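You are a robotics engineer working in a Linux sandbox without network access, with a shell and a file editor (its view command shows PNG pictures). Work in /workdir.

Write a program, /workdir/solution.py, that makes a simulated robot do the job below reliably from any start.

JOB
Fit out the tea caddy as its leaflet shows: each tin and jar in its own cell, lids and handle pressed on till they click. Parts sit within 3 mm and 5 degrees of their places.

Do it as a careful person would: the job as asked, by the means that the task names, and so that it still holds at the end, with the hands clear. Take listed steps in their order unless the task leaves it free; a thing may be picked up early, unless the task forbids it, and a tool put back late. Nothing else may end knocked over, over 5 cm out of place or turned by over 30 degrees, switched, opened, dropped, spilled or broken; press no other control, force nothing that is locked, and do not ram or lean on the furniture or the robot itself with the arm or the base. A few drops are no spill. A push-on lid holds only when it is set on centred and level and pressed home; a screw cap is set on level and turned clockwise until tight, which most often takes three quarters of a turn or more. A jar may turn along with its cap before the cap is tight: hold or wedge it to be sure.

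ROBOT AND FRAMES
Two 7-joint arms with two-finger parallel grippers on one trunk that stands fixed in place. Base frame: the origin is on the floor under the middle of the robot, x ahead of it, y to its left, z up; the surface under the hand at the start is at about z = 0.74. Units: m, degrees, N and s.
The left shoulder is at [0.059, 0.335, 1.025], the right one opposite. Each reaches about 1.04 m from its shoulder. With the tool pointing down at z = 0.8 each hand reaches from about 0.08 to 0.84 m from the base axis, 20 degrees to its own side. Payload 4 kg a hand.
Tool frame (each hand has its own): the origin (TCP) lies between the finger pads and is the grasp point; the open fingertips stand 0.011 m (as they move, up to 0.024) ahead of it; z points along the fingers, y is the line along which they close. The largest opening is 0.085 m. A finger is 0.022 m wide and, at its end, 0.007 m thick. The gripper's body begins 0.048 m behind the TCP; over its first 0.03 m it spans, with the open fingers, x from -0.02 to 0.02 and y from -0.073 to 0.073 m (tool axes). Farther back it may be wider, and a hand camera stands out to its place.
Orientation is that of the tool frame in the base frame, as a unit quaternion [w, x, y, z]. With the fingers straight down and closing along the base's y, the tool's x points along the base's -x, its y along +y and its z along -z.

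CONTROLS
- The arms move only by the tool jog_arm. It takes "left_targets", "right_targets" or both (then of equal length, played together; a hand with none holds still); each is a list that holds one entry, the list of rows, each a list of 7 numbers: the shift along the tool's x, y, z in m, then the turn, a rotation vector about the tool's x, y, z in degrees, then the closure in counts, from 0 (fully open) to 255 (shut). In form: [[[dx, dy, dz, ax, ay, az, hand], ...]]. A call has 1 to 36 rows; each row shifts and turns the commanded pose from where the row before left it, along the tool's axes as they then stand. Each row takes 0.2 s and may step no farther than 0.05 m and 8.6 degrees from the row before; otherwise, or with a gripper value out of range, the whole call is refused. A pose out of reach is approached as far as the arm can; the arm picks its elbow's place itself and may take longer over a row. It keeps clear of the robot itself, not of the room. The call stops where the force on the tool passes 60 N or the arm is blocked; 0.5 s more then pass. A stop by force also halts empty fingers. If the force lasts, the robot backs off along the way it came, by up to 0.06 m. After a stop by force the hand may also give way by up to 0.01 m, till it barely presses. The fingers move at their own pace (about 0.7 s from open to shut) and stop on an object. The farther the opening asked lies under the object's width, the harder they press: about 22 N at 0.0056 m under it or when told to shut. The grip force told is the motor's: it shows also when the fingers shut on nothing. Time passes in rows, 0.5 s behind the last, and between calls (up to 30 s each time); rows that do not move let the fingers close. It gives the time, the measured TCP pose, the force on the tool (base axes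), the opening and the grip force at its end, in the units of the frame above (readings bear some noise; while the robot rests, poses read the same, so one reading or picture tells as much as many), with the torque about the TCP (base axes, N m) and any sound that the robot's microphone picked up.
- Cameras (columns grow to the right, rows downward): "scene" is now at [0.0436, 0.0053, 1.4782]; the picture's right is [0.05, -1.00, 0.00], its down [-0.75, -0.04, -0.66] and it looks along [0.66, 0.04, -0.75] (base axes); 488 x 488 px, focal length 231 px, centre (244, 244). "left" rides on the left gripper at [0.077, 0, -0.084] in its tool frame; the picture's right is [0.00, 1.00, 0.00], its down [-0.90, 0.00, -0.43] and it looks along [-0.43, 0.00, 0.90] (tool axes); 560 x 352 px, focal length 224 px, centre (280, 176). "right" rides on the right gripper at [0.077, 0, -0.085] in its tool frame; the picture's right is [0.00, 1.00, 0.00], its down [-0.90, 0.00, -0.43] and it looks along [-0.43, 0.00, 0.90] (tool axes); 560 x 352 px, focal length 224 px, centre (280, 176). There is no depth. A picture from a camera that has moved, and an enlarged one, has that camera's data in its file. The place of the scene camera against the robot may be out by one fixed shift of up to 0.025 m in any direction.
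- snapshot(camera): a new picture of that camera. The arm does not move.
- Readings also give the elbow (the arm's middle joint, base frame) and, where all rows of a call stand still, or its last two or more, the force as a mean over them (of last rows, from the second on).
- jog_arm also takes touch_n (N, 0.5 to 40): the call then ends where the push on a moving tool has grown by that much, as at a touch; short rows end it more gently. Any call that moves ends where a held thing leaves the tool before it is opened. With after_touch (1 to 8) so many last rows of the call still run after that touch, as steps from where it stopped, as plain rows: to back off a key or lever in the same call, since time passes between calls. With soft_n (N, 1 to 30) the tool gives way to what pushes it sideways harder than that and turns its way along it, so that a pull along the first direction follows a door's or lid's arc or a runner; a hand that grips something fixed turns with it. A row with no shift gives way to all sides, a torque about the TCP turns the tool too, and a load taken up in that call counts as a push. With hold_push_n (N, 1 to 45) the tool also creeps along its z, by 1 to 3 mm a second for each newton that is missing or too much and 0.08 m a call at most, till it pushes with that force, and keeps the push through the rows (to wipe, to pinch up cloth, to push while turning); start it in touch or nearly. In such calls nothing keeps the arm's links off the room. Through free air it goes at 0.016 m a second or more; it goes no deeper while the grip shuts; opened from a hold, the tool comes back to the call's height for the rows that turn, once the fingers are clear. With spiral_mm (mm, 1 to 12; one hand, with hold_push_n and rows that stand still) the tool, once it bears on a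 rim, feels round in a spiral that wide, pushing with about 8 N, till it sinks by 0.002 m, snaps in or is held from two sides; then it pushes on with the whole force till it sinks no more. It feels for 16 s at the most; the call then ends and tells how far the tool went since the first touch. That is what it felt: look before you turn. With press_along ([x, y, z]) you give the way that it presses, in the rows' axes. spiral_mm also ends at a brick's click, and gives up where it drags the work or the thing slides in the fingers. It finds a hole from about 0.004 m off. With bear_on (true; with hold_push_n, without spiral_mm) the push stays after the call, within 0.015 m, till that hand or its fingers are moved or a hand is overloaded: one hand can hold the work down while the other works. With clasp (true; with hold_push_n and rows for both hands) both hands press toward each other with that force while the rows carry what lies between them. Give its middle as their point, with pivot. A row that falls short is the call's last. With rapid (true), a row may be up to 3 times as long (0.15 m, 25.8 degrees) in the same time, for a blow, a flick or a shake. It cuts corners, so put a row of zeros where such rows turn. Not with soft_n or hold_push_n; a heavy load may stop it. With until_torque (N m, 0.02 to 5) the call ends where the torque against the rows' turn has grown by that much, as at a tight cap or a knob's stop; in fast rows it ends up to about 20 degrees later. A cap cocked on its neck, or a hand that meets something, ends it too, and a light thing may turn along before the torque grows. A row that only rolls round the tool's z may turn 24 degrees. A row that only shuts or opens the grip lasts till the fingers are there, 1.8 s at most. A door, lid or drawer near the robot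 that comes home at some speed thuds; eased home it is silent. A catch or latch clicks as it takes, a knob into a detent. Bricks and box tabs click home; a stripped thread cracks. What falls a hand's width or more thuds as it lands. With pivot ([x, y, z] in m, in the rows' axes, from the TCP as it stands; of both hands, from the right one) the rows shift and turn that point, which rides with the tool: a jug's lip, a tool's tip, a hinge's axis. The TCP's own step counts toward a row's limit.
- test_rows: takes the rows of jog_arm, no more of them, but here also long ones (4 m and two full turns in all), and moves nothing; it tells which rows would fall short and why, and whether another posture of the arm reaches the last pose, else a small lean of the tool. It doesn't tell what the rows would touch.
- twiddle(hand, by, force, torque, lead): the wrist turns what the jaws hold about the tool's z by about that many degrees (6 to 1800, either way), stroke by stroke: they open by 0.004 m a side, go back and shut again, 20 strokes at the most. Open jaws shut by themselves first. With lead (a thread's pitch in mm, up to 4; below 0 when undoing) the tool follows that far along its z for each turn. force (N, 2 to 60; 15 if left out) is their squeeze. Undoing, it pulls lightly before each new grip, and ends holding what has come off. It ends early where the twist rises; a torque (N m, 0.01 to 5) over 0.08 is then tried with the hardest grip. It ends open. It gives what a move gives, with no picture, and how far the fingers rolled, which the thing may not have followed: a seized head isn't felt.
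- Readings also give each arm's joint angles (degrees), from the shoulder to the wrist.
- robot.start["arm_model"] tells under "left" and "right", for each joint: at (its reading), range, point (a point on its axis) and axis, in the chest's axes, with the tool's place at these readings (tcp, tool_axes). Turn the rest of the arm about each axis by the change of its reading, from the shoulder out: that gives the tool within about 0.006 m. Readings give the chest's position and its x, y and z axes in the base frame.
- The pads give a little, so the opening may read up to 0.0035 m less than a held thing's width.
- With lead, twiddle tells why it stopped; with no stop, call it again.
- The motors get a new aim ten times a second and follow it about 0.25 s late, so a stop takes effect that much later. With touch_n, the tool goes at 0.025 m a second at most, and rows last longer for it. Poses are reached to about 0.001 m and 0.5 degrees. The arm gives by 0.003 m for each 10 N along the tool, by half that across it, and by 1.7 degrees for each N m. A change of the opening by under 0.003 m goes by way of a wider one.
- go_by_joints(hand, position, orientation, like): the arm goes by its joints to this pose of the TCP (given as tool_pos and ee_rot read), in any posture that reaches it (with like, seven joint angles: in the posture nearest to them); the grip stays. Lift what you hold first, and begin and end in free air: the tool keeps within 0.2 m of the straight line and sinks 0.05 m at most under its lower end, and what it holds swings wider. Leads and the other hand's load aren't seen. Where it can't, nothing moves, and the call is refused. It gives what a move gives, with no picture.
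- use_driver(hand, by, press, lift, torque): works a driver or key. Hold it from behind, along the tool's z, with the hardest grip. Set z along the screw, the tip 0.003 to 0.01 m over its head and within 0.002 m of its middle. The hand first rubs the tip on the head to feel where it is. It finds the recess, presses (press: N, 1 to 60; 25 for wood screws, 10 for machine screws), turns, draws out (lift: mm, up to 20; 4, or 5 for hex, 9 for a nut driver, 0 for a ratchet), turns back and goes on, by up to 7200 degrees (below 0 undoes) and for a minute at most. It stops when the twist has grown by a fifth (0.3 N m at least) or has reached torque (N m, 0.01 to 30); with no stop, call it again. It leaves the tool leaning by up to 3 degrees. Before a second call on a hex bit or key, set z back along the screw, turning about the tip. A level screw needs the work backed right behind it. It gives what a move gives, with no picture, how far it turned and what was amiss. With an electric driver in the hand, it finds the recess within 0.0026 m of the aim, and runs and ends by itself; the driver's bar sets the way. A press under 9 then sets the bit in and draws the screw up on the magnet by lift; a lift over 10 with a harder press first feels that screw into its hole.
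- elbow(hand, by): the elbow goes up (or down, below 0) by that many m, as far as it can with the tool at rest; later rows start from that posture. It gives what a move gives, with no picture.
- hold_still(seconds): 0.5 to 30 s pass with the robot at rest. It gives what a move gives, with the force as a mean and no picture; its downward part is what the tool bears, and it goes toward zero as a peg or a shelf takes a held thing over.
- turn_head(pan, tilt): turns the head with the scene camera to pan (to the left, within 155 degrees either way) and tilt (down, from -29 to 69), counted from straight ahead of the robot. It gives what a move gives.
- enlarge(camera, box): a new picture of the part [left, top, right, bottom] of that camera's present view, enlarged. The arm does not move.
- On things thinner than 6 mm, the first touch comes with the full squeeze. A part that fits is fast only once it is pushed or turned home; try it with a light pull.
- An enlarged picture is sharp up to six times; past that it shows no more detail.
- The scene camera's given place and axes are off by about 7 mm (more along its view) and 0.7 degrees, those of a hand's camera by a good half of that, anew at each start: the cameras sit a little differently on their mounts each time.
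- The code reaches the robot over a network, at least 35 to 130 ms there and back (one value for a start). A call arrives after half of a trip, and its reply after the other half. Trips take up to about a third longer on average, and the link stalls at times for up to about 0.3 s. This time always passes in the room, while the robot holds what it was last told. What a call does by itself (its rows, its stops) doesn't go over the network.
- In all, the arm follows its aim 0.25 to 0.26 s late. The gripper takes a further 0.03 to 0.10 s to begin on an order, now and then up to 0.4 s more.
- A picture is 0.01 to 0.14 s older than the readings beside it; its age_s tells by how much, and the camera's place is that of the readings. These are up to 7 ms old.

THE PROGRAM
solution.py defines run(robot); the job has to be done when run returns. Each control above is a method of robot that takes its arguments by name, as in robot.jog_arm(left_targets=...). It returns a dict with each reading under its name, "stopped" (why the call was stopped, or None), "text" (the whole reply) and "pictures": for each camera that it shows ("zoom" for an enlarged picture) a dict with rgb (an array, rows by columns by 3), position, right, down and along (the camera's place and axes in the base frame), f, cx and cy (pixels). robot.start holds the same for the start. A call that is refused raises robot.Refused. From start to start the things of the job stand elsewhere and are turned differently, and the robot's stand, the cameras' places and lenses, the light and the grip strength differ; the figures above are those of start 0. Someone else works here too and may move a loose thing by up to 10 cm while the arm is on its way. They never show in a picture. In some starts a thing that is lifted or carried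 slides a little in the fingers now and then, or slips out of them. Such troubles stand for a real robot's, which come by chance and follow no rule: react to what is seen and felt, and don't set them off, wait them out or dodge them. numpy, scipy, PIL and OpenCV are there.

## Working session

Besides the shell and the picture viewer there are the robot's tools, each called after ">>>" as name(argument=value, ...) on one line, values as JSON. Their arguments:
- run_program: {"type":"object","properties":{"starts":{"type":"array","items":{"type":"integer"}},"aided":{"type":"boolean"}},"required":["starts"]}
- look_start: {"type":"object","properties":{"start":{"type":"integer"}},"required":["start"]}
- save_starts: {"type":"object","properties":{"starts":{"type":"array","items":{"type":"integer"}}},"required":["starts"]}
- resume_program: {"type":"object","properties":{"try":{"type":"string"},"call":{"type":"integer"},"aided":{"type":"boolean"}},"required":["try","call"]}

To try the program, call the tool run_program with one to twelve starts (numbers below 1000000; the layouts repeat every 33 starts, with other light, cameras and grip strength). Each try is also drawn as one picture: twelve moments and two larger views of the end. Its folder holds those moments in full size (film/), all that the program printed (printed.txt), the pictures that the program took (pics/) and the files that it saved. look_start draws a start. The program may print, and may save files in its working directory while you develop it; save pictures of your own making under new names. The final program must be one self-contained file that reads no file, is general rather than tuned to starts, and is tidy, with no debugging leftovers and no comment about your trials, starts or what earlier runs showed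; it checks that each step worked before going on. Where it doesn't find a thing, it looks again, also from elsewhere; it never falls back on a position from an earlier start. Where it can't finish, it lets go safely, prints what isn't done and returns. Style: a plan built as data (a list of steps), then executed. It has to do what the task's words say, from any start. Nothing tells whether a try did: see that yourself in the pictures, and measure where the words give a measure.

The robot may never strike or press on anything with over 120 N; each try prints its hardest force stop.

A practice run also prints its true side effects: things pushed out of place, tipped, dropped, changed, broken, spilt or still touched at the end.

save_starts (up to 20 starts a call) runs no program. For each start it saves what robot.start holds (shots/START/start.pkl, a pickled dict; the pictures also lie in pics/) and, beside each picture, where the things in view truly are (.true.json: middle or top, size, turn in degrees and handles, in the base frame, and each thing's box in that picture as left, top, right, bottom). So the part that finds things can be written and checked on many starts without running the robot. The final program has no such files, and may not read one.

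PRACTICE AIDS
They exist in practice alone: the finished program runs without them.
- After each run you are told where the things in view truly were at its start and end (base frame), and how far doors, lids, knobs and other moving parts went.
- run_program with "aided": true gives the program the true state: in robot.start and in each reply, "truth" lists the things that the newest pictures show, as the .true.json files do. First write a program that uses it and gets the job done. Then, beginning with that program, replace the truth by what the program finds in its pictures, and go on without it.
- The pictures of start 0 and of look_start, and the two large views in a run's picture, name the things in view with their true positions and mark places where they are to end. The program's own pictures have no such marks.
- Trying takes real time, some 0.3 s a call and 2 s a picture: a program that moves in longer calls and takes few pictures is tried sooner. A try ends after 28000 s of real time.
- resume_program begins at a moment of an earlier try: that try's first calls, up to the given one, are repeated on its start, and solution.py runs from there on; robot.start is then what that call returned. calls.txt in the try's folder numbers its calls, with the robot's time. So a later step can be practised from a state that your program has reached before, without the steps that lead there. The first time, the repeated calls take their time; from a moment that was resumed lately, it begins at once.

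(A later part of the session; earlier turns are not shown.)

View /workdir/v/a.png

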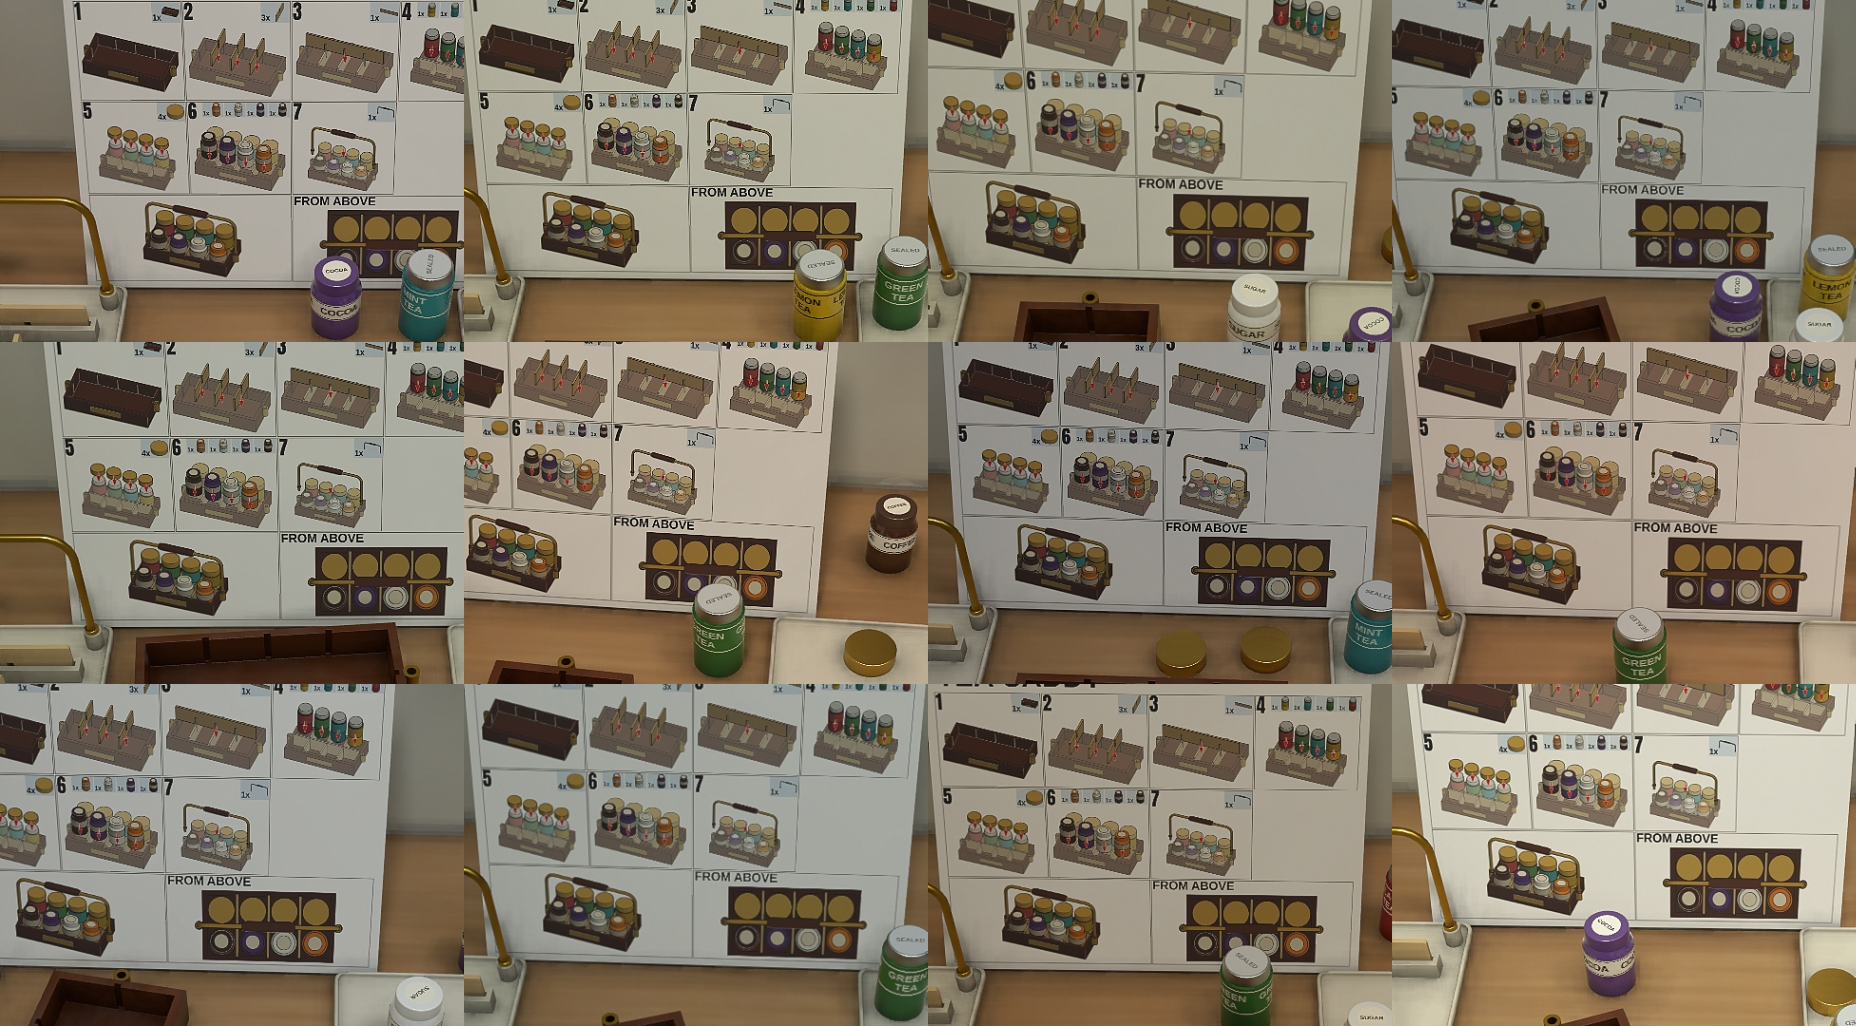

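```bash
cd /workdir && cat src/00_head.py src/10_geometry.py src/20_things.py
```

```text
import itertools
from dataclasses import dataclass
from functools import lru_cache

import cv2
import numpy as np
from numpy.linalg import inv, norm
from scipy.optimize import linear_sum_assignment
from scipy.spatial.transform import Rotation

# ---------------------------------------------------------------- geometry
# Poses are 4 x 4 matrices in the base frame, lengths are in m and angles in degrees.

UP = np.array([0.0, 0.0, 1.0])
FINGERS_DOWN = np.diag([1.0, -1.0, -1.0])


def pose(position=(0, 0, 0), rotation=np.eye(3)):
    matrix = np.eye(4)
    matrix[:3, :3], matrix[:3, 3] = rotation, position
    return matrix


def turn(x=0.0, y=0.0, z=0.0):
    """The rotation matrix of a rotation vector."""
    return cv2.Rodrigues(np.radians([x, y, z]))[0]


def turn_vector(rotation):
    return Rotation.from_matrix(rotation[:3, :3]).as_rotvec(degrees=True)


def upright(position, yaw=0.0):
    return pose(position, turn(z=yaw))


def shifted(frame, shift):
    return pose(frame[:3, 3] + shift, frame[:3, :3])


def apply(frame, points):
    return np.asarray(points, float) @ frame[:3, :3].T + frame[:3, 3]


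def unit(vectors):
    return vectors / np.maximum(norm(vectors, axis=-1, keepdims=True), 1e-12)


def wrap(angle):
    return (angle + 180.0) % 360.0 - 180.0


def bearing(vector):
    return np.degrees(np.arctan2(vector[1], vector[0]))


def swing(start, end):
    """The rotation vector of the shortest turn from one direction to another."""
    axis = np.cross(start, end)
    return unit(axis) * np.degrees(np.arctan2(norm(axis), np.dot(start, end)))


def lean(frame):
    """How far the frame's z axis is from the vertical."""
    return norm(swing(UP, frame[:3, 2]))


def tool_axes(heading, pitch=0.0, roll=0.0):
    """Fingers down with the camera's side toward `heading`; a pitch swings the tips to that side."""
    return turn(z=heading) @ FINGERS_DOWN @ turn(x=roll) @ turn(y=pitch)


def heading_and_swing(frame):
    tilt = swing(-UP, frame[:3, 2])
    return bearing(turn(*tilt).T @ frame[:3, 0]), tilt


def axes_along(direction):
    return turn(*swing(UP, unit(direction))) if unit(direction)[2] > -0.999 else FINGERS_DOWN


def spread(start, end, spacing, least=2):
    return np.linspace(start, end, max(least, int(norm(np.subtract(end, start)) / spacing) + 2))


def circle(count):
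    angles = np.arange(count) * 2 * np.pi / count
    return np.stack([np.cos(angles), np.sin(angles), np.zeros(count)], 1)


def box_edges(low, high):
    corners = [np.where(pick, high, low) for pick in itertools.product((0, 1), repeat=3)]
    return [(a, b) for a, b in itertools.combinations(corners, 2) if np.count_nonzero(a != b) == 1]


def rectangle(half_x, half_y, z):
    corners = [np.array([x * half_x, y * half_y, z]) for x, y in ((1, 1), (-1, 1), (-1, -1), (1, -1))]
    return list(zip(corners, corners[1:] + corners[:1]))


class Solids:
    """A set of boxes and cylinders, for hidden lines and for clearances. Sets are joined by +."""

    def __init__(self, frames=(), halves=(), rounds=(), wire=()):
        self.frames = np.reshape(frames, (-1, 4, 4))
        self.halves = np.reshape(halves, (-1, 3))
        self.rounds = np.array(rounds, bool)
        self.wire = np.reshape(wire, (-1, 3))

    @staticmethod
    def box(corner, opposite):
        low, high = np.minimum(corner, opposite), np.maximum(corner, opposite)
        wire = np.vstack([spread(a, b, 0.008) for a, b in box_edges(low, high)])
        return Solids(pose((low + high) / 2), (high - low) / 2, [False], wire)

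    @staticmethod
    def rod(start, end, radius):
        start, end = np.array(start, float), np.array(end, float)
        frame, half = pose((start + end) / 2, axes_along(end - start)), norm(end - start) / 2
        ring = circle(max(6, int(radius * 700))) * radius
        wire = np.vstack([ring + UP * z for z in spread(-half, half, max(0.008, radius))])
        return Solids(frame, (radius, radius, half), [True], apply(frame, wire))

    def __add__(self, other):
        return join([self, other])

    def moved(self, frame):
        return Solids(frame @ self.frames, self.halves, self.rounds, apply(frame, self.wire))

    def only(self, keep):
        return Solids(self.frames[keep], self.halves[keep], self.rounds[keep])

    def bounds(self):
        extent = np.einsum("nij,nj->ni", np.abs(self.frames[:, :3, :3]), self.halves)
        return self.frames[:, :3, 3] - extent, self.frames[:, :3, 3] + extent

    def local(self, points):
        return (np.asarray(points)[None] - self.frames[:, None, :3, 3]) @ self.frames[:, :3, :3]

    def distances(self, points):
        """The signed distance of each point from each solid."""
        local = self.local(points)
        out = np.abs(local) - self.halves[:, None]
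        out[self.rounds, :, 0] = norm(local[self.rounds, :, :2], axis=2) - self.halves[self.rounds, :1]
        out[self.rounds, :, 1] = -1.0
        return norm(np.maximum(out, 0), axis=2) + np.minimum(out.max(2), 0)

    def gap(self, other, enough):
        """The least distance between the two sets, as far as it is under `enough`."""
        (low, high), (other_low, other_high) = self.bounds(), other.bounds()
        near = np.all((low[:, None] < other_high + enough) & (high[:, None] > other_low - enough), 2)
        least = enough
        for solids, wire in ((self.only(near.any(1)), other.wire), (other.only(near.any(0)), self.wire)):
            if len(solids.frames):
                low, high = solids.bounds()
                close = wire[np.all((wire > low.min(0) - enough) & (wire < high.max(0) + enough), 1)]
                least = min(least, solids.distances(close).min(initial=enough))
        return least

    def hide(self, eye, points, grow=0.0):
        """Which of the points are out of the eye's sight."""
        origin = self.local([eye])
        ray = self.local(points) - origin
        ray[np.abs(ray) < 1e-9] = 1e-9
        halves = np.maximum(self.halves + grow, 1e-5)[:, None]
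        middle, span = -origin / ray, halves / np.abs(ray)
        enter, leave = middle - span, middle + span
        square = (ray[..., :2] ** 2).sum(2)
        middle = -(ray * origin)[..., :2].sum(2) / square
        inside = middle ** 2 - ((origin[..., :2] ** 2).sum(2) - halves[..., 0] ** 2) / square
        span = np.sign(inside) * np.sqrt(np.abs(inside))
        enter[self.rounds, :, 0], leave[self.rounds, :, 0] = (middle - span)[self.rounds], (middle + span)[self.rounds]
        enter, leave = enter.max(2), leave.min(2)
        return ((enter < leave) & (enter < 1) & (leave > 0)).any(0)


def join(sets):
    return Solids(*map(np.concatenate, zip(*(vars(solids).values() for solids in sets))))


# ---------------------------------------------------------------- the things

TABLE = 0.740
TRAY_FLOOR, TRAY_HALF = 0.005, (0.123, 0.146)
CADDY_FLOOR, CADDY_RIM = 0.010, 0.0418
CELL_PITCH, SOCKET_X = 0.059, 0.131
HANDLE_BAR, HANDLE_PIN = 0.135, 0.019


class Kind:
    """A shape, in a frame whose origin is the middle of its foot.

    Its edges are straight lines (start, end), level rings (centre, radius) and the outlines of
    barrels (start, end, radius).
    """

    def __init__(self, solids, lines=(), rings=(), barrels=()):
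        self.solids, self.barrels = solids, [(np.array(a), np.array(b), radius) for a, b, radius in barrels]
        self.height = solids.wire[:, 2].max()
        self.fixed = [self.line(a, b) for a, b in lines]
        for centre, radius in rings:
            spokes = circle(max(12, int(radius * 2000)))
            self.fixed.append(np.hstack([centre + spokes * radius, np.cross(UP, spokes)]))

    @staticmethod
    def line(start, end):
        along = np.subtract(end, start)
        ends = spread(start, end, np.clip(norm(along) / 8, 0.003, 0.007))
        return np.hstack([(ends[1:] + ends[:-1]) / 2, np.tile(unit(along), (len(ends) - 1, 1))])

    def edges(self, eye):
        """Points on the edges as they are for that eye, and the edges' directions there."""
        parts = list(self.fixed)
        for start, end, radius in self.barrels:
            aside = np.cross(unit(end - start), eye - start)
            if norm(aside) > 2 * radius:
                near = radius / norm(aside)
                toward = np.cross(unit(aside), unit(end - start))
                for side in (-1, 1):
                    out = radius * (near * toward + side * np.sqrt(1 - near ** 2) * unit(aside))
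                    parts.append(self.line(start + out, end + out))
        return np.hsplit(np.vstack(parts), 2)

    @property
    def outline(self):
        """The upper edges, which are seen from all round."""
        points, tangents = self.edges(10 * UP)
        seen = ~self.solids.hide(10 * UP, points, -0.0002) & (points[:, 2] > self.height / 2) & (abs(tangents[:, 2]) < 0.95)
        seen = np.flatnonzero(seen)[::seen.sum() // 100 + 1]
        return points[seen], tangents[seen]


@dataclass(eq=False)
class Thing:
    name: str
    kind: Kind
    frame: np.ndarray

    @property
    def middle(self):
        return apply(self.frame, UP * self.kind.height / 2)

    @property
    def solids(self):
        return self.kind.solids.moved(self.frame)


def turned_kind(sections, rings):
    """A round thing, from its sections (foot, top, radius) and its rings (height, radius)."""
    barrels = [(UP * foot, UP * top, radius) for foot, top, radius in sections]
    return Kind(join(Solids.rod(*barrel) for barrel in barrels), rings=[(UP * z, r) for z, r in rings], barrels=barrels)


def walls(outer, inner, rim):
    ends = [Solids.box((side * inner[0], -outer[1], 0), (side * outer[0], outer[1], rim)) for side in (-1, 1)]
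    return join(ends + [Solids.box((-outer[0], side * inner[1], 0), (outer[0], side * outer[1], rim)) for side in (-1, 1)])


def caddy_kind():
    outer, inner, slot = (0.124, 0.06525), (0.1155, 0.0565), (0.0031, 0.0042)
    lines = rectangle(*outer, CADDY_RIM) + rectangle(*outer, 0.0025) + rectangle(*inner, CADDY_RIM)
    lines += [(a * [1, 1, 0], a) for a, _ in rectangle(*outer, CADDY_RIM)]
    for x, side, y in itertools.product((-CELL_PITCH, 0, CELL_PITCH), (-1, 1), (-1, 1)):
        lines.append([(x + side * slot[0], y * (inner[1] + depth), CADDY_RIM) for depth in (0, slot[1])])
    sockets = [((x, 0, 0.014), (x, 0, CADDY_RIM), 0.008) for x in (-SOCKET_X, SOCKET_X)]
    rings = [(top, radius) for _, top, _ in sockets for radius in (0.008, 0.0042)]
    return Kind(walls(outer, inner, CADDY_RIM) + join(Solids.rod(*s) for s in sockets), lines, rings)


def divider_kind(length, notches, open_side):
    low, high = np.array([-length / 2, -0.0024, 0.0002]), np.array([length / 2, 0.0024, 0.0398])
    lines = box_edges(low, high)
    for x, side, y in itertools.product(notches, (-0.003, 0.003), (low[1], high[1])):
        lines.append([(x + side, y, z) for z in (0.02, open_side)])
    return Kind(Solids.box(low, high), lines)


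def handle_kind():
    bend = 0.025
    arc = [(SOCKET_X - bend + bend * np.sin(a), 0, HANDLE_BAR - bend + bend * np.cos(a))
           for a in np.linspace(0, np.pi / 2, 5)]
    way = [(0.05, 0, HANDLE_BAR), *arc, (SOCKET_X, 0, HANDLE_PIN + 0.004), (SOCKET_X, 0, HANDLE_PIN), (SOCKET_X, 0, 0)]
    radii = [0.004] * 6 + [0.0067, 0.0038]
    barrels = [((-0.042, 0, HANDLE_BAR), (0.042, 0, HANDLE_BAR), 0.0102)]
    for side in (-1, 1):
        points = np.multiply(way, (side, 1, 1))
        barrels += [*zip(points, points[1:], radii), ((side * 0.042, 0, HANDLE_BAR), points[0], 0.009)]
    rings = [((x, 0, HANDLE_PIN + 0.002), 0.0067) for x in (-SOCKET_X, SOCKET_X)]
    return Kind(join(Solids.rod(*barrel) for barrel in barrels), rings=rings, barrels=barrels)


def tray_kind():
    return Kind(walls(TRAY_HALF, np.subtract(TRAY_HALF, 0.007), 0.012), rectangle(*TRAY_HALF, 0.01))


def leaflet_kind():
    half, depth, height = 0.21, 0.1485, 0.257
    face = Solids.box((0, -half, 0), (0.003, half, np.hypot(depth, height)))
    face = face.moved(pose((-depth, 0, 0), turn(y=bearing((height, depth)))))
    corners = [(-depth, -half, 0), (-depth, half, 0), (0, half, height), (0, -half, height)]
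    return Kind(face + face.moved(upright((0, 0, 0), 180)), list(zip(corners, corners[1:] + corners[:1])))


CADDY, HANDLE, TRAY, LEAFLET = caddy_kind(), handle_kind(), tray_kind(), leaflet_kind()
SHORT_DIVIDER = divider_kind(0.120, [0], 0.04)
LONG_DIVIDER = divider_kind(0.238, [-CELL_PITCH, 0, CELL_PITCH], 0)
TIN = turned_kind([(0, 0.0713, 0.0243), (0.0713, 0.083, 0.0226)], [(0.0015, 0.0243), (0.0713, 0.024), (0.083, 0.0207)])
JAR = turned_kind([(0, 0.054, 0.0243), (0.054, 0.0715, 0.0211)],
                  [(0.0012, 0.0243), (0.041, 0.0243), (0.0714, 0.0206), (0.0718, 0.0136)])
LID = turned_kind([(0, 0.0152, 0.0251)], [(0, 0.0251), (0.0152, 0.0246)])
```

```bash
cd /workdir && cat src/30_vision.py src/40_robot.py
```

```text
# ---------------------------------------------------------------- seeing
# Things are found by sweeping their outline over a picture and measured by fitting their edges to it.

DIRECTIONS = 8          # edge directions told apart in a sweep
WEAK_EDGE = 0.035       # relative change of colour per pixel that just counts as an edge


def shot_frame(shot):
    axes = np.stack([shot["right"], shot["down"], shot["along"]], 1)
    return pose(shot["position"], Rotation.from_matrix(axes).as_matrix())


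class Camera:
    """A camera on its carrier. Its true frame is the given one @ correction; `doubt` bounds that."""

    def __init__(self, name, shot, carrier, doubt):
        self.name, self.doubt, self.correction = name, doubt, pose()
        self.mount, self.focal = inv(carrier) @ shot_frame(shot), shot["f"]
        self.size = np.array(np.shape(shot["rgb"])[1::-1])

    def box_round(self, points, margin):
        """The part of the view that holds the points, given in the carrier's frame; None for all of it."""
        local = apply(inv(self.mount @ self.correction), points).reshape(-1, 3)
        scale = self.focal / np.maximum(local[:, 2:], 0.02)
        low, high = (np.clip(pick((local[:, :2] + side * margin) * scale, 0) + self.size / 2, 0, self.size)
                     for pick, side in ((np.min, -1), (np.max, 1)))
        half = self.size / 2 * max(*(high - low) / self.size, 1 / 6)
        centre = np.clip((low + high) / 2, half, self.size - half)
        return np.rint([*centre - half, *centre + half]).astype(int).tolist() if half[0] < 0.45 * self.size[0] else None


class Picture:
    def __init__(self, shot, camera, arms):
        self.rgb = np.asarray(shot["rgb"], np.float32)
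        self.given, self.camera, self.arms = shot_frame(shot), camera, arms
        self.focal, self.centre = shot["f"], np.array([shot["cx"], shot["cy"]]) - 0.5
        self.size = np.array(self.rgb.shape[1::-1])
        self.smooth = cv2.GaussianBlur(self.rgb, (0, 0), 0.7)
        self.maps = {}

    @property
    def frame(self):
        return self.given @ self.camera.correction

    @property
    def eye(self):
        return self.frame[:3, 3]

    def project(self, points):
        local = apply(inv(self.frame), points)
        return local[..., :2] / np.maximum(local[..., 2:], 1e-3) * self.focal + self.centre

    def pixels_per_m(self, points):
        return self.focal / np.maximum(apply(inv(self.frame), points)[..., 2], 0.02)

    def inside(self, pixels, border=3):
        return np.all((pixels >= border) & (pixels < self.size - 1 - border), -1)

    def shows(self, points, solids=None):
        seen = self.inside(self.project(points))
        seen[seen] = ~self.arms.hide(self.eye, points[seen], 0.0015)
        if solids is not None:
            seen[seen] = ~solids.hide(self.eye, points[seen], -0.0002)
        return seen

    def colours(self, pixels):
        at = np.float32(pixels).reshape(len(pixels), -1, 2)
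        found = cv2.remap(self.smooth, at, None, cv2.INTER_LINEAR, borderMode=cv2.BORDER_REPLICATE)
        return found.reshape(*pixels.shape[:-1], 3)

    def edge_maps(self, slack):
        """For each direction, from 0 to 1, how clear an edge lies within `slack` pixels."""
        if slack not in self.maps:
            level = cv2.GaussianBlur(self.rgb.mean(2), (0, 0), 2) + 30
            across, down = (cv2.Sobel(self.smooth, cv2.CV_32F, *order, scale=0.25) for order in ((1, 0), (0, 1)))
            xx, yy, xy = ((a * b).mean(2) for a, b in ((across, across), (down, down), (across, down)))
            clear = np.clip(np.sqrt(xx + yy) / level / WEAK_EDGE - 0.5, 0, 2) / 2
            normal = np.arctan2(2 * xy, xx - yy) / 2
            disc = cv2.getStructuringElement(cv2.MORPH_ELLIPSE, (2 * slack + 1,) * 2)
            maps = [clear * np.cos(normal - k * np.pi / DIRECTIONS) ** 12 for k in range(DIRECTIONS)]
            self.maps[slack] = np.stack([cv2.GaussianBlur(cv2.dilate(np.float32(m), disc), (0, 0), 0.3 + slack / 2)
                                         for m in maps])
        return self.maps[slack]

    def nearest_edges(self, pixels, normals, reach):
        """How far along its normal each pixel lies from the likeliest edge within reach, or nan."""
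        steps = np.arange(-np.ceil(reach) - 2, np.ceil(reach) + 2.1, 0.5)
        line = pixels[:, None] + steps[:, None] * normals[:, None]
        beside = normals[:, None, ::-1] * [1.2, -1.2]
        profile = sum(self.colours(line + k * beside) for k in (-1, 0, 1)) / 3
        change = norm(profile[:, 4:] - profile[:, :-4], axis=2) / np.sqrt(3)
        clear = (change / ((profile[:, 4:] + profile[:, :-4]).mean(2) / 2 + 30))[:, 1:-1]
        before, here, after, steps = change[:, :-2], change[:, 1:-1], change[:, 2:], steps[3:-3]
        peaks = (here >= before) & (here > after) & (clear > WEAK_EDGE)
        worth = peaks * np.sqrt(np.minimum(clear, 0.3)) * np.exp(-1.5 * (steps / reach) ** 2)
        best = np.arange(len(pixels)), worth.argmax(1)
        fraction = (after - before)[best] / np.maximum(2 * here - before - after, 1e-6)[best] / 4
        return np.where(worth[best] > 0, steps[best[1]] + fraction, np.nan)


def matched_edges(thing, picture, reach, others):
    """The thing's edge points in sight, their normals in the picture and the pixels they are seen at."""
    frame = thing.frame
    points, tangents = thing.kind.edges(apply(inv(frame), picture.eye))
    seen = picture.shows(apply(frame, points), others + thing.solids)
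    points, tangents = points[seen], tangents[seen]
    if not len(points):
        return points, np.zeros((0, 2)), np.zeros((0, 2)), np.zeros(0)
    pixels = picture.project(apply(frame, points))
    normals = unit(picture.project(apply(frame, points + 1e-4 * tangents)) - pixels)[:, ::-1] * [1, -1]
    scale = np.median(picture.pixels_per_m(apply(frame, points)))
    offsets = picture.nearest_edges(pixels, normals, max(1.5, reach * scale))
    return points, normals, pixels + offsets[:, None] * normals, offsets


def support(thing, pictures, others=Solids()):
    """The share of the thing's edge points in sight that lie on an edge in the pictures."""
    hits = []
    for picture in pictures:
        offsets = matched_edges(thing, picture, 0.001, others)[3]
        hits.extend(np.abs(offsets) < 0.7 + 0.0003 * picture.pixels_per_m(thing.middle))
    return np.sum(hits) / max(len(hits), 25)


def fit(things, pictures, doubt, reaches=(0.003, 0.002, 0.001, 0.0007), others=Solids(), axes=np.eye(3), cameras=()):
    """Moves the things, and corrects the cameras, till the edges match.

    `doubt` tells how far a thing may be off along (m) and about (degrees) the given axes.
    """
    owners = list(things) + list(cameras)
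    doubts = np.array([doubt] * len(things) + [camera.doubt for camera in cameras], float)
    doubts[:, 3:] = np.radians(doubts[:, 3:])
    stiffness, total = 1 / doubts.ravel() ** 2, np.zeros(doubts.size)
    for reach in reaches:
        matches = []
        for (index, thing), picture in itertools.product(enumerate(things), pictures):
            rest = others + join(other.solids for other in things if other is not thing)
            points, normals, pixels, offsets = matched_edges(thing, picture, reach, rest)
            found = np.isfinite(offsets)
            matches.append((index, picture, points[found], normals[found], pixels[found]))
        for _ in range(4):
            matrix, vector = np.diag(stiffness), -stiffness * total
            for index, picture, points, normals, pixels in matches:
                thing, view = things[index], picture.frame
                points = apply(thing.frame, points)
                local = apply(inv(view), points)
                scale = picture.focal / local[:, 2]
                miss = ((pixels - picture.project(points)) * normals).sum(1)
                slope = np.column_stack([normals, -(normals * local[:, :2]).sum(1) / local[:, 2]]) * scale[:, None]
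                push = slope @ view[:3, :3].T
                rows = np.zeros((len(points), len(owners), 6))
                rows[:, index] = np.hstack([push @ axes, np.cross(points - thing.middle, push) @ axes])
                for number, camera in enumerate(cameras, len(things)):
                    if camera is picture.camera:
                        rows[:, number] = -np.hstack([slope, np.cross(local, slope)])
                rows = rows.reshape(len(points), doubts.size)
                noise = 0.6 + 0.0002 * scale
                weight = 1 / noise ** 2 / (1 + (miss / np.maximum(0.4, reach * scale / 3)) ** 2) ** 2
                matrix += rows.T @ (rows * weight[:, None])
                vector += rows.T @ (weight * miss)
            change = np.linalg.solve(matrix, vector)
            total += change
            for owner, step in zip(owners, change.reshape(-1, 6)):
                if isinstance(owner, Camera):
                    owner.correction = owner.correction @ pose(step[:3], turn(*np.degrees(step[3:])))
                else:
                    about = pose(owner.middle, axes)
                    owner.frame = about @ pose(step[:3], turn(*np.degrees(step[3:]))) @ inv(about) @ owner.frame


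def sweep(points, tangents, pictures, shifts, spacing):
    """How well the edge points match the pictures at each of the shifts, from 0 to 1."""
    total, count = np.zeros(len(shifts)), np.zeros(len(shifts))
    for picture in pictures:
        back = inv(picture.frame).astype(np.float32)
        inside = picture.inside(picture.project(points.mean(0) + shifts), -60)
        if not inside.any():
            continue
        scale = np.median(picture.pixels_per_m(points.mean(0) + shifts[inside]))
        maps = picture.edge_maps(int(np.clip(round(0.4 * spacing * scale), 0, 8)))
        moves = np.float32(shifts[inside] @ back[:3, :3].T).T
        sums, counts = np.zeros((2, moves.shape[1]), np.float32)
        for point, tangent in zip(np.float32(apply(back, points)), np.float32(tangents @ back[:3, :3].T)):
            depth = np.maximum(moves[2] + point[2], 1e-3)
            x, y = (moves[0] + point[0]) / depth, (moves[1] + point[1]) / depth
            normal = np.arctan2(tangent[0] - x * tangent[2], y * tangent[2] - tangent[1])
            column, row = (np.rint(v * picture.focal + c).astype(int) for v, c in zip((x, y), picture.centre))
            seen = (column >= 0) & (column < picture.size[0]) & (row >= 0) & (row < picture.size[1])
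            direction = np.rint(normal * DIRECTIONS / np.pi).astype(int) % DIRECTIONS
            sums += maps[direction, row * seen, column * seen] * seen
            counts += seen
        total[inside] += sums
        count[inside] += counts
    return total / np.maximum(count, 0.8 * len(points))


def grid(low, high, spacing):
    steps = [np.arange(a, b + 1e-9, spacing) for a, b in zip(low, high)]
    return np.stack(np.meshgrid(*steps, indexing="ij"), -1).reshape(-1, len(steps))


def best_matches(kind, pictures, low, high, floor, yaws, spacing, count):
    """The frames, between two corners and upright on the floor, where the kind's outline matches best."""
    places = grid([*low[:2], floor], [*high[:2], floor], spacing)
    points, tangents = kind.outline
    scores = np.array([sweep(points @ turn(z=yaw).T, tangents @ turn(z=yaw).T, pictures, places, spacing)
                       for yaw in yaws])
    yaw_at, score = np.asarray(yaws)[scores.argmax(0)], scores.max(0)
    frames = []
    while len(frames) < count and score.max() > 0.25:
        best = score.argmax()
        frames.append(upright(places[best], yaw_at[best]))
        score[norm(places - places[best], axis=1) < 0.015] = 0
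    return frames


def nudge(thing, pictures, moves, spacing, others=Solids()):
    """Gives the thing that one of the moves, each a shift after a turn about its middle, that matches best."""
    shifts, turns = moves
    start, middle, best = thing.frame, thing.middle, -1.0
    sights = []
    for picture in pictures:
        points, tangents = thing.kind.edges(apply(inv(start), picture.eye))
        seen = np.flatnonzero(picture.shows(apply(start, points), others + thing.solids))
        seen = seen[::len(seen) // 120 + 1]
        if len(seen) > 5:
            sights.append((picture, apply(start, points[seen]), tangents[seen] @ start[:3, :3].T))
    for rotation in turns if sights else ():
        score = sum(sweep((points - middle) @ rotation.T + middle, tangents @ rotation.T, [picture], shifts, spacing)
                    for picture, points, tangents in sights) / len(sights)
        score -= 0.5 * norm(shifts, axis=1) + 0.001 * norm(turn_vector(rotation))
        if score.max() > best:
            best = score.max()
            thing.frame = pose(middle + shifts[score.argmax()], rotation) @ pose(-middle) @ start


# ---------------------------------------------------------------- the robot

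UPPER_ARM, FOREARM, WRIST = 0.4208, 0.3144, 0.3095
FULL_OPENING = 0.085
ROWS_PER_CALL = 36


class Trouble(Exception):
    """A step did not go as planned and has to be tried afresh."""


def finger_tip(opening):
    """How far the fingertips stand ahead of the TCP."""
    return np.sqrt(0.057 ** 2 - (opening / 2 - 0.0055) ** 2) - 0.0324


@lru_cache(maxsize=None)
def gripper(opening):
    """The hand with its camera and wrist, in the tool frame."""
    half, tip = opening / 2, finger_tip(opening)

    def link(start, end, half_width, radius):
        along = np.subtract(end, start)
        solid = Solids.box((-half_width, -radius, -radius / 2), (half_width, radius, norm(along) + radius / 2))
        return solid.moved(pose((0, *start), turn(x=-np.degrees(np.arctan2(*along)))))

    knuckle = (0.057 + 0.13 * half, -0.055 - 0.63 * half)
    finger = (Solids.box((-0.011, half, tip), (0.011, half + 0.007, tip - 0.0375))
              + Solids.box((-0.0075, half + 0.007, tip - 0.004), (0.0075, half + 0.014, tip - 0.04))
              + Solids.box((-0.0135, half + 0.004, tip - 0.037), (0.0135, half + 0.03, tip - 0.053))
              + link((half + 0.026, tip - 0.046), knuckle, 0.016, 0.007)
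              + link(knuckle, (0.031, -0.085), 0.012, 0.007)
              + link((half + 0.007, tip - 0.04), (0.013, -0.077), 0.0195, 0.005))
    return (finger + finger.moved(upright((0, 0, 0), 180))
            + Solids.box((-0.02, -0.022, -0.048), (0.02, 0.022, -0.078))
            + Solids.box((-0.03, -0.042, -0.074), (0.03, 0.042, -0.098))
            + Solids.box((-0.058, -0.019, -0.078), (-0.03, 0.019, -0.116))
            + Solids.box((0.061, -0.013, -0.087), (0.097, 0.013, -0.11))
            + Solids.box((0.035, -0.045, -0.134), (0.082, 0.045, -0.163))
            + Solids.rod((0, 0, -0.09), (0, 0, -0.15), 0.038)
            + Solids.rod((0, 0, -0.15), (0, 0, -WRIST - 0.045), 0.046))


class Arm:
    def __init__(self, rig, side):
        self.rig, self.side = rig, side
        self.sign = 1 if side == "left" else -1
        self.shoulder = np.add(rig.readings["chest position"], rig.readings["arm_model"][side]["point"][1])
        self.aim, self.closure = self.pose, 0
        self.camera = Camera(side, rig.readings["pictures"][side], self.pose, (0.005,) * 3 + (0.5,) * 3)
        self.held, self.hold = None, None

    def read(self, name):
        return self.rig.readings[f"{self.side}_{name}"]

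    @property
    def pose(self):
        return pose(self.read("tool_pos"), Rotation.from_quat(np.roll(self.read("ee_rot"), -1)).as_matrix())

    @property
    def solids(self):
        wrist, elbow = apply(self.pose, -WRIST * UP), self.read("elbow")
        return (gripper(round(float(self.read("grip_width")), 3)).moved(self.pose)
                + Solids.rod(self.shoulder, elbow, 0.055) + Solids.rod(elbow, wrist, 0.055))

    def joints(self, frame):
        """The joint angles for a pose with the elbow straight up, signed as for the right arm."""
        wrist = apply(frame, -WRIST * UP) - self.shoulder
        span = np.clip(norm(wrist), UPPER_ARM - FOREARM + 1e-6, UPPER_ARM + FOREARM - 1e-6)
        rise = np.degrees(np.arcsin(unit(wrist)[2]))
        at_shoulder, at_wrist = (np.degrees(np.arccos((span ** 2 + a ** 2 - b ** 2) / (2 * span * a)))
                                 for a, b in ((UPPER_ARM, FOREARM), (FOREARM, UPPER_ARM)))
        forearm = turn(z=bearing(wrist)) @ turn(y=90 - rise + at_wrist)
        hand = forearm.T @ frame[:3, :3]
        roll, bend = -bearing(hand[:, 2]), np.degrees(np.arccos(np.clip(hand[2, 2], -1, 1)))
        return np.array([bearing(wrist), 90 - rise - at_shoulder, 0, at_shoulder + at_wrist, roll, bend, bearing(hand[2])])

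    def reaches(self, frame):
        azimuth, _, _, elbow, roll, bend, twist = self.joints(frame)
        return (22 < elbow < 130 and abs(roll) < 95 and 20 < bend < 108 and abs(twist) < 135
                and -70 < azimuth * self.sign < 40)

    def viewpoint(self, target, twist, pitch, distance):
        """A pose from which the camera looks at the target, drawn in or out till it is in reach."""
        out = unit((target - self.shoulder) * [1, 1, 0])
        axes = tool_axes(bearing(out) + twist, pitch)
        frame = pose(target - axes @ apply(self.camera.mount, UP * distance), axes)
        frames = (shifted(frame, out * pull) for pull in sorted(np.arange(-0.3, 0.2, 0.02), key=abs))
        return next(filter(self.reaches, frames), None)

    def way_to(self, goal, step):
        """Poses on the straight way from the present aim to the goal, turning the way the wrist allows."""
        start = self.aim
        (heading, tilt), (end_heading, end_tilt) = heading_and_swing(start), heading_and_swing(goal)
        sweep = wrap(end_heading - heading)
        here, there = self.joints(start), self.joints(goal)
        twist = -self.sign * self.read("joint angles")[6]
        winding = (there[0] + there[6]) - (here[0] + twist + wrap(here[6] - twist))
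        sweep += 360 * np.round((winding - sweep) / 360)
        count = max(norm(goal[:3, 3] - start[:3, 3]) / step, (abs(sweep) + norm(end_tilt - tilt)) / 8)
        return [pose(start[:3, 3] + share * (goal - start)[:3, 3],
                     turn(*(tilt + share * (end_tilt - tilt))) @ tool_axes(heading + share * sweep))
                for share in np.linspace(0, 1, int(count) + 2)]

    def targets(self, way):
        steps = (inv(a) @ b for a, b in zip(way, way[1:]))
        rows = [[*step[:3, 3].tolist(), *turn_vector(step).tolist(), self.closure] for step in steps]
        return {f"{self.side}_targets": [rows]}

    def follow(self, way, **options):
        """Goes along the poses. Tells whether a touch ended the way, and keeps track of the commanded pose."""
        for first in range(0, len(way) - 1, ROWS_PER_CALL):
            part = way[first:first + ROWS_PER_CALL + 1]
            reply = self.rig.call("jog_arm", **self.targets(part), **options)
            stop, self.aim = reply["stopped"] or "", self.pose
            if any("out of reach" in key for key in reply):
                raise Trouble(f"the {self.side} arm fell short")
            if "touch_n" in options and "row's line" in stop:
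                start, along = part[0][:3, 3], unit((part[-1] - part[0])[:3, 3])
                self.aim = pose(start + along * ((self.pose[:3, 3] - start) @ along), part[-1][:3, :3])
                return True
            if stop:
                raise Trouble(f"the {self.side} arm was stopped: {stop}")
            if "hold_push_n" not in options:
                self.aim = part[-1]
        return False

    def move(self, goal, step=0.04):
        """A move through free air. What is left of the way shows how far the tracked aim is off."""
        self.follow(self.way_to(goal, step))
        self.aim = pose(goal[:3, 3] + 0.4 * (self.pose - goal)[:3, 3],
                        turn(*0.4 * turn_vector(self.pose @ inv(goal))) @ goal[:3, :3])

    def feel(self, goal, force, step=0.004):
        return self.follow(self.way_to(goal, step), touch_n=force)

    def cross(self, goal):
        """A long move, by the joints where rows would run into a joint's limit."""
        way = self.way_to(goal, 0.045)
        trial = self.rig.call("test_rows", **self.targets(way[:-1:len(way) // ROWS_PER_CALL + 1] + [goal]))
        if any("fall short" in key for key in trial):
            like = self.joints(goal) * np.where(np.arange(7) % 2, 1, -self.sign)
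            self.rig.call("go_by_joints", hand=self.side, position=goal[:3, 3].tolist(), like=like.tolist(),
                          orientation=np.roll(Rotation.from_matrix(goal[:3, :3]).as_quat(), 1).tolist())
            self.aim = self.pose
        self.move(goal, 0.045)

    def grip(self, opening):
        self.closure = int(np.interp(opening, [0, 0.0185, 0.049, 0.0686, FULL_OPENING], [255, 200, 110, 50, 0]))
        self.follow([self.aim, self.aim])


class Rig:
    """The robot with its latest readings."""

    def __init__(self, robot):
        self.robot, self.readings, self.sounds = robot, dict(robot.start), []
        self.arms = self.left, self.right = Arm(self, "left"), Arm(self, "right")
        self.head = Camera("scene", self.readings["pictures"]["scene"], pose(), (0.02,) * 3 + (0.8,) * 3)

    def call(self, control, **arguments):
        try:
            reply = getattr(self.robot, control)(**arguments)
        except self.robot.Refused as refusal:
            raise Trouble(f"{control} was refused: {refusal}")
        self.readings.update(reply)
        if reply.get("heard"):
            self.sounds.append(str(reply["heard"]))
        for arm in self.arms:
            if arm.held:
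                arm.held.frame = arm.pose @ arm.hold
        return reply

    def look(self, arm, points, margin=0.01):
        """A picture by that arm's camera, or by the head's, enlarged to the points."""
        camera, carrier = (arm.camera, arm.pose) if arm else (self.head, pose())
        box = camera.box_round(apply(inv(carrier), points), margin)
        reply = self.call("enlarge", camera=camera.name, box=box) if box else self.call("snapshot", camera=camera.name)
        return Picture(*reply["pictures"].values(), camera, join(arm.solids for arm in self.arms))
```

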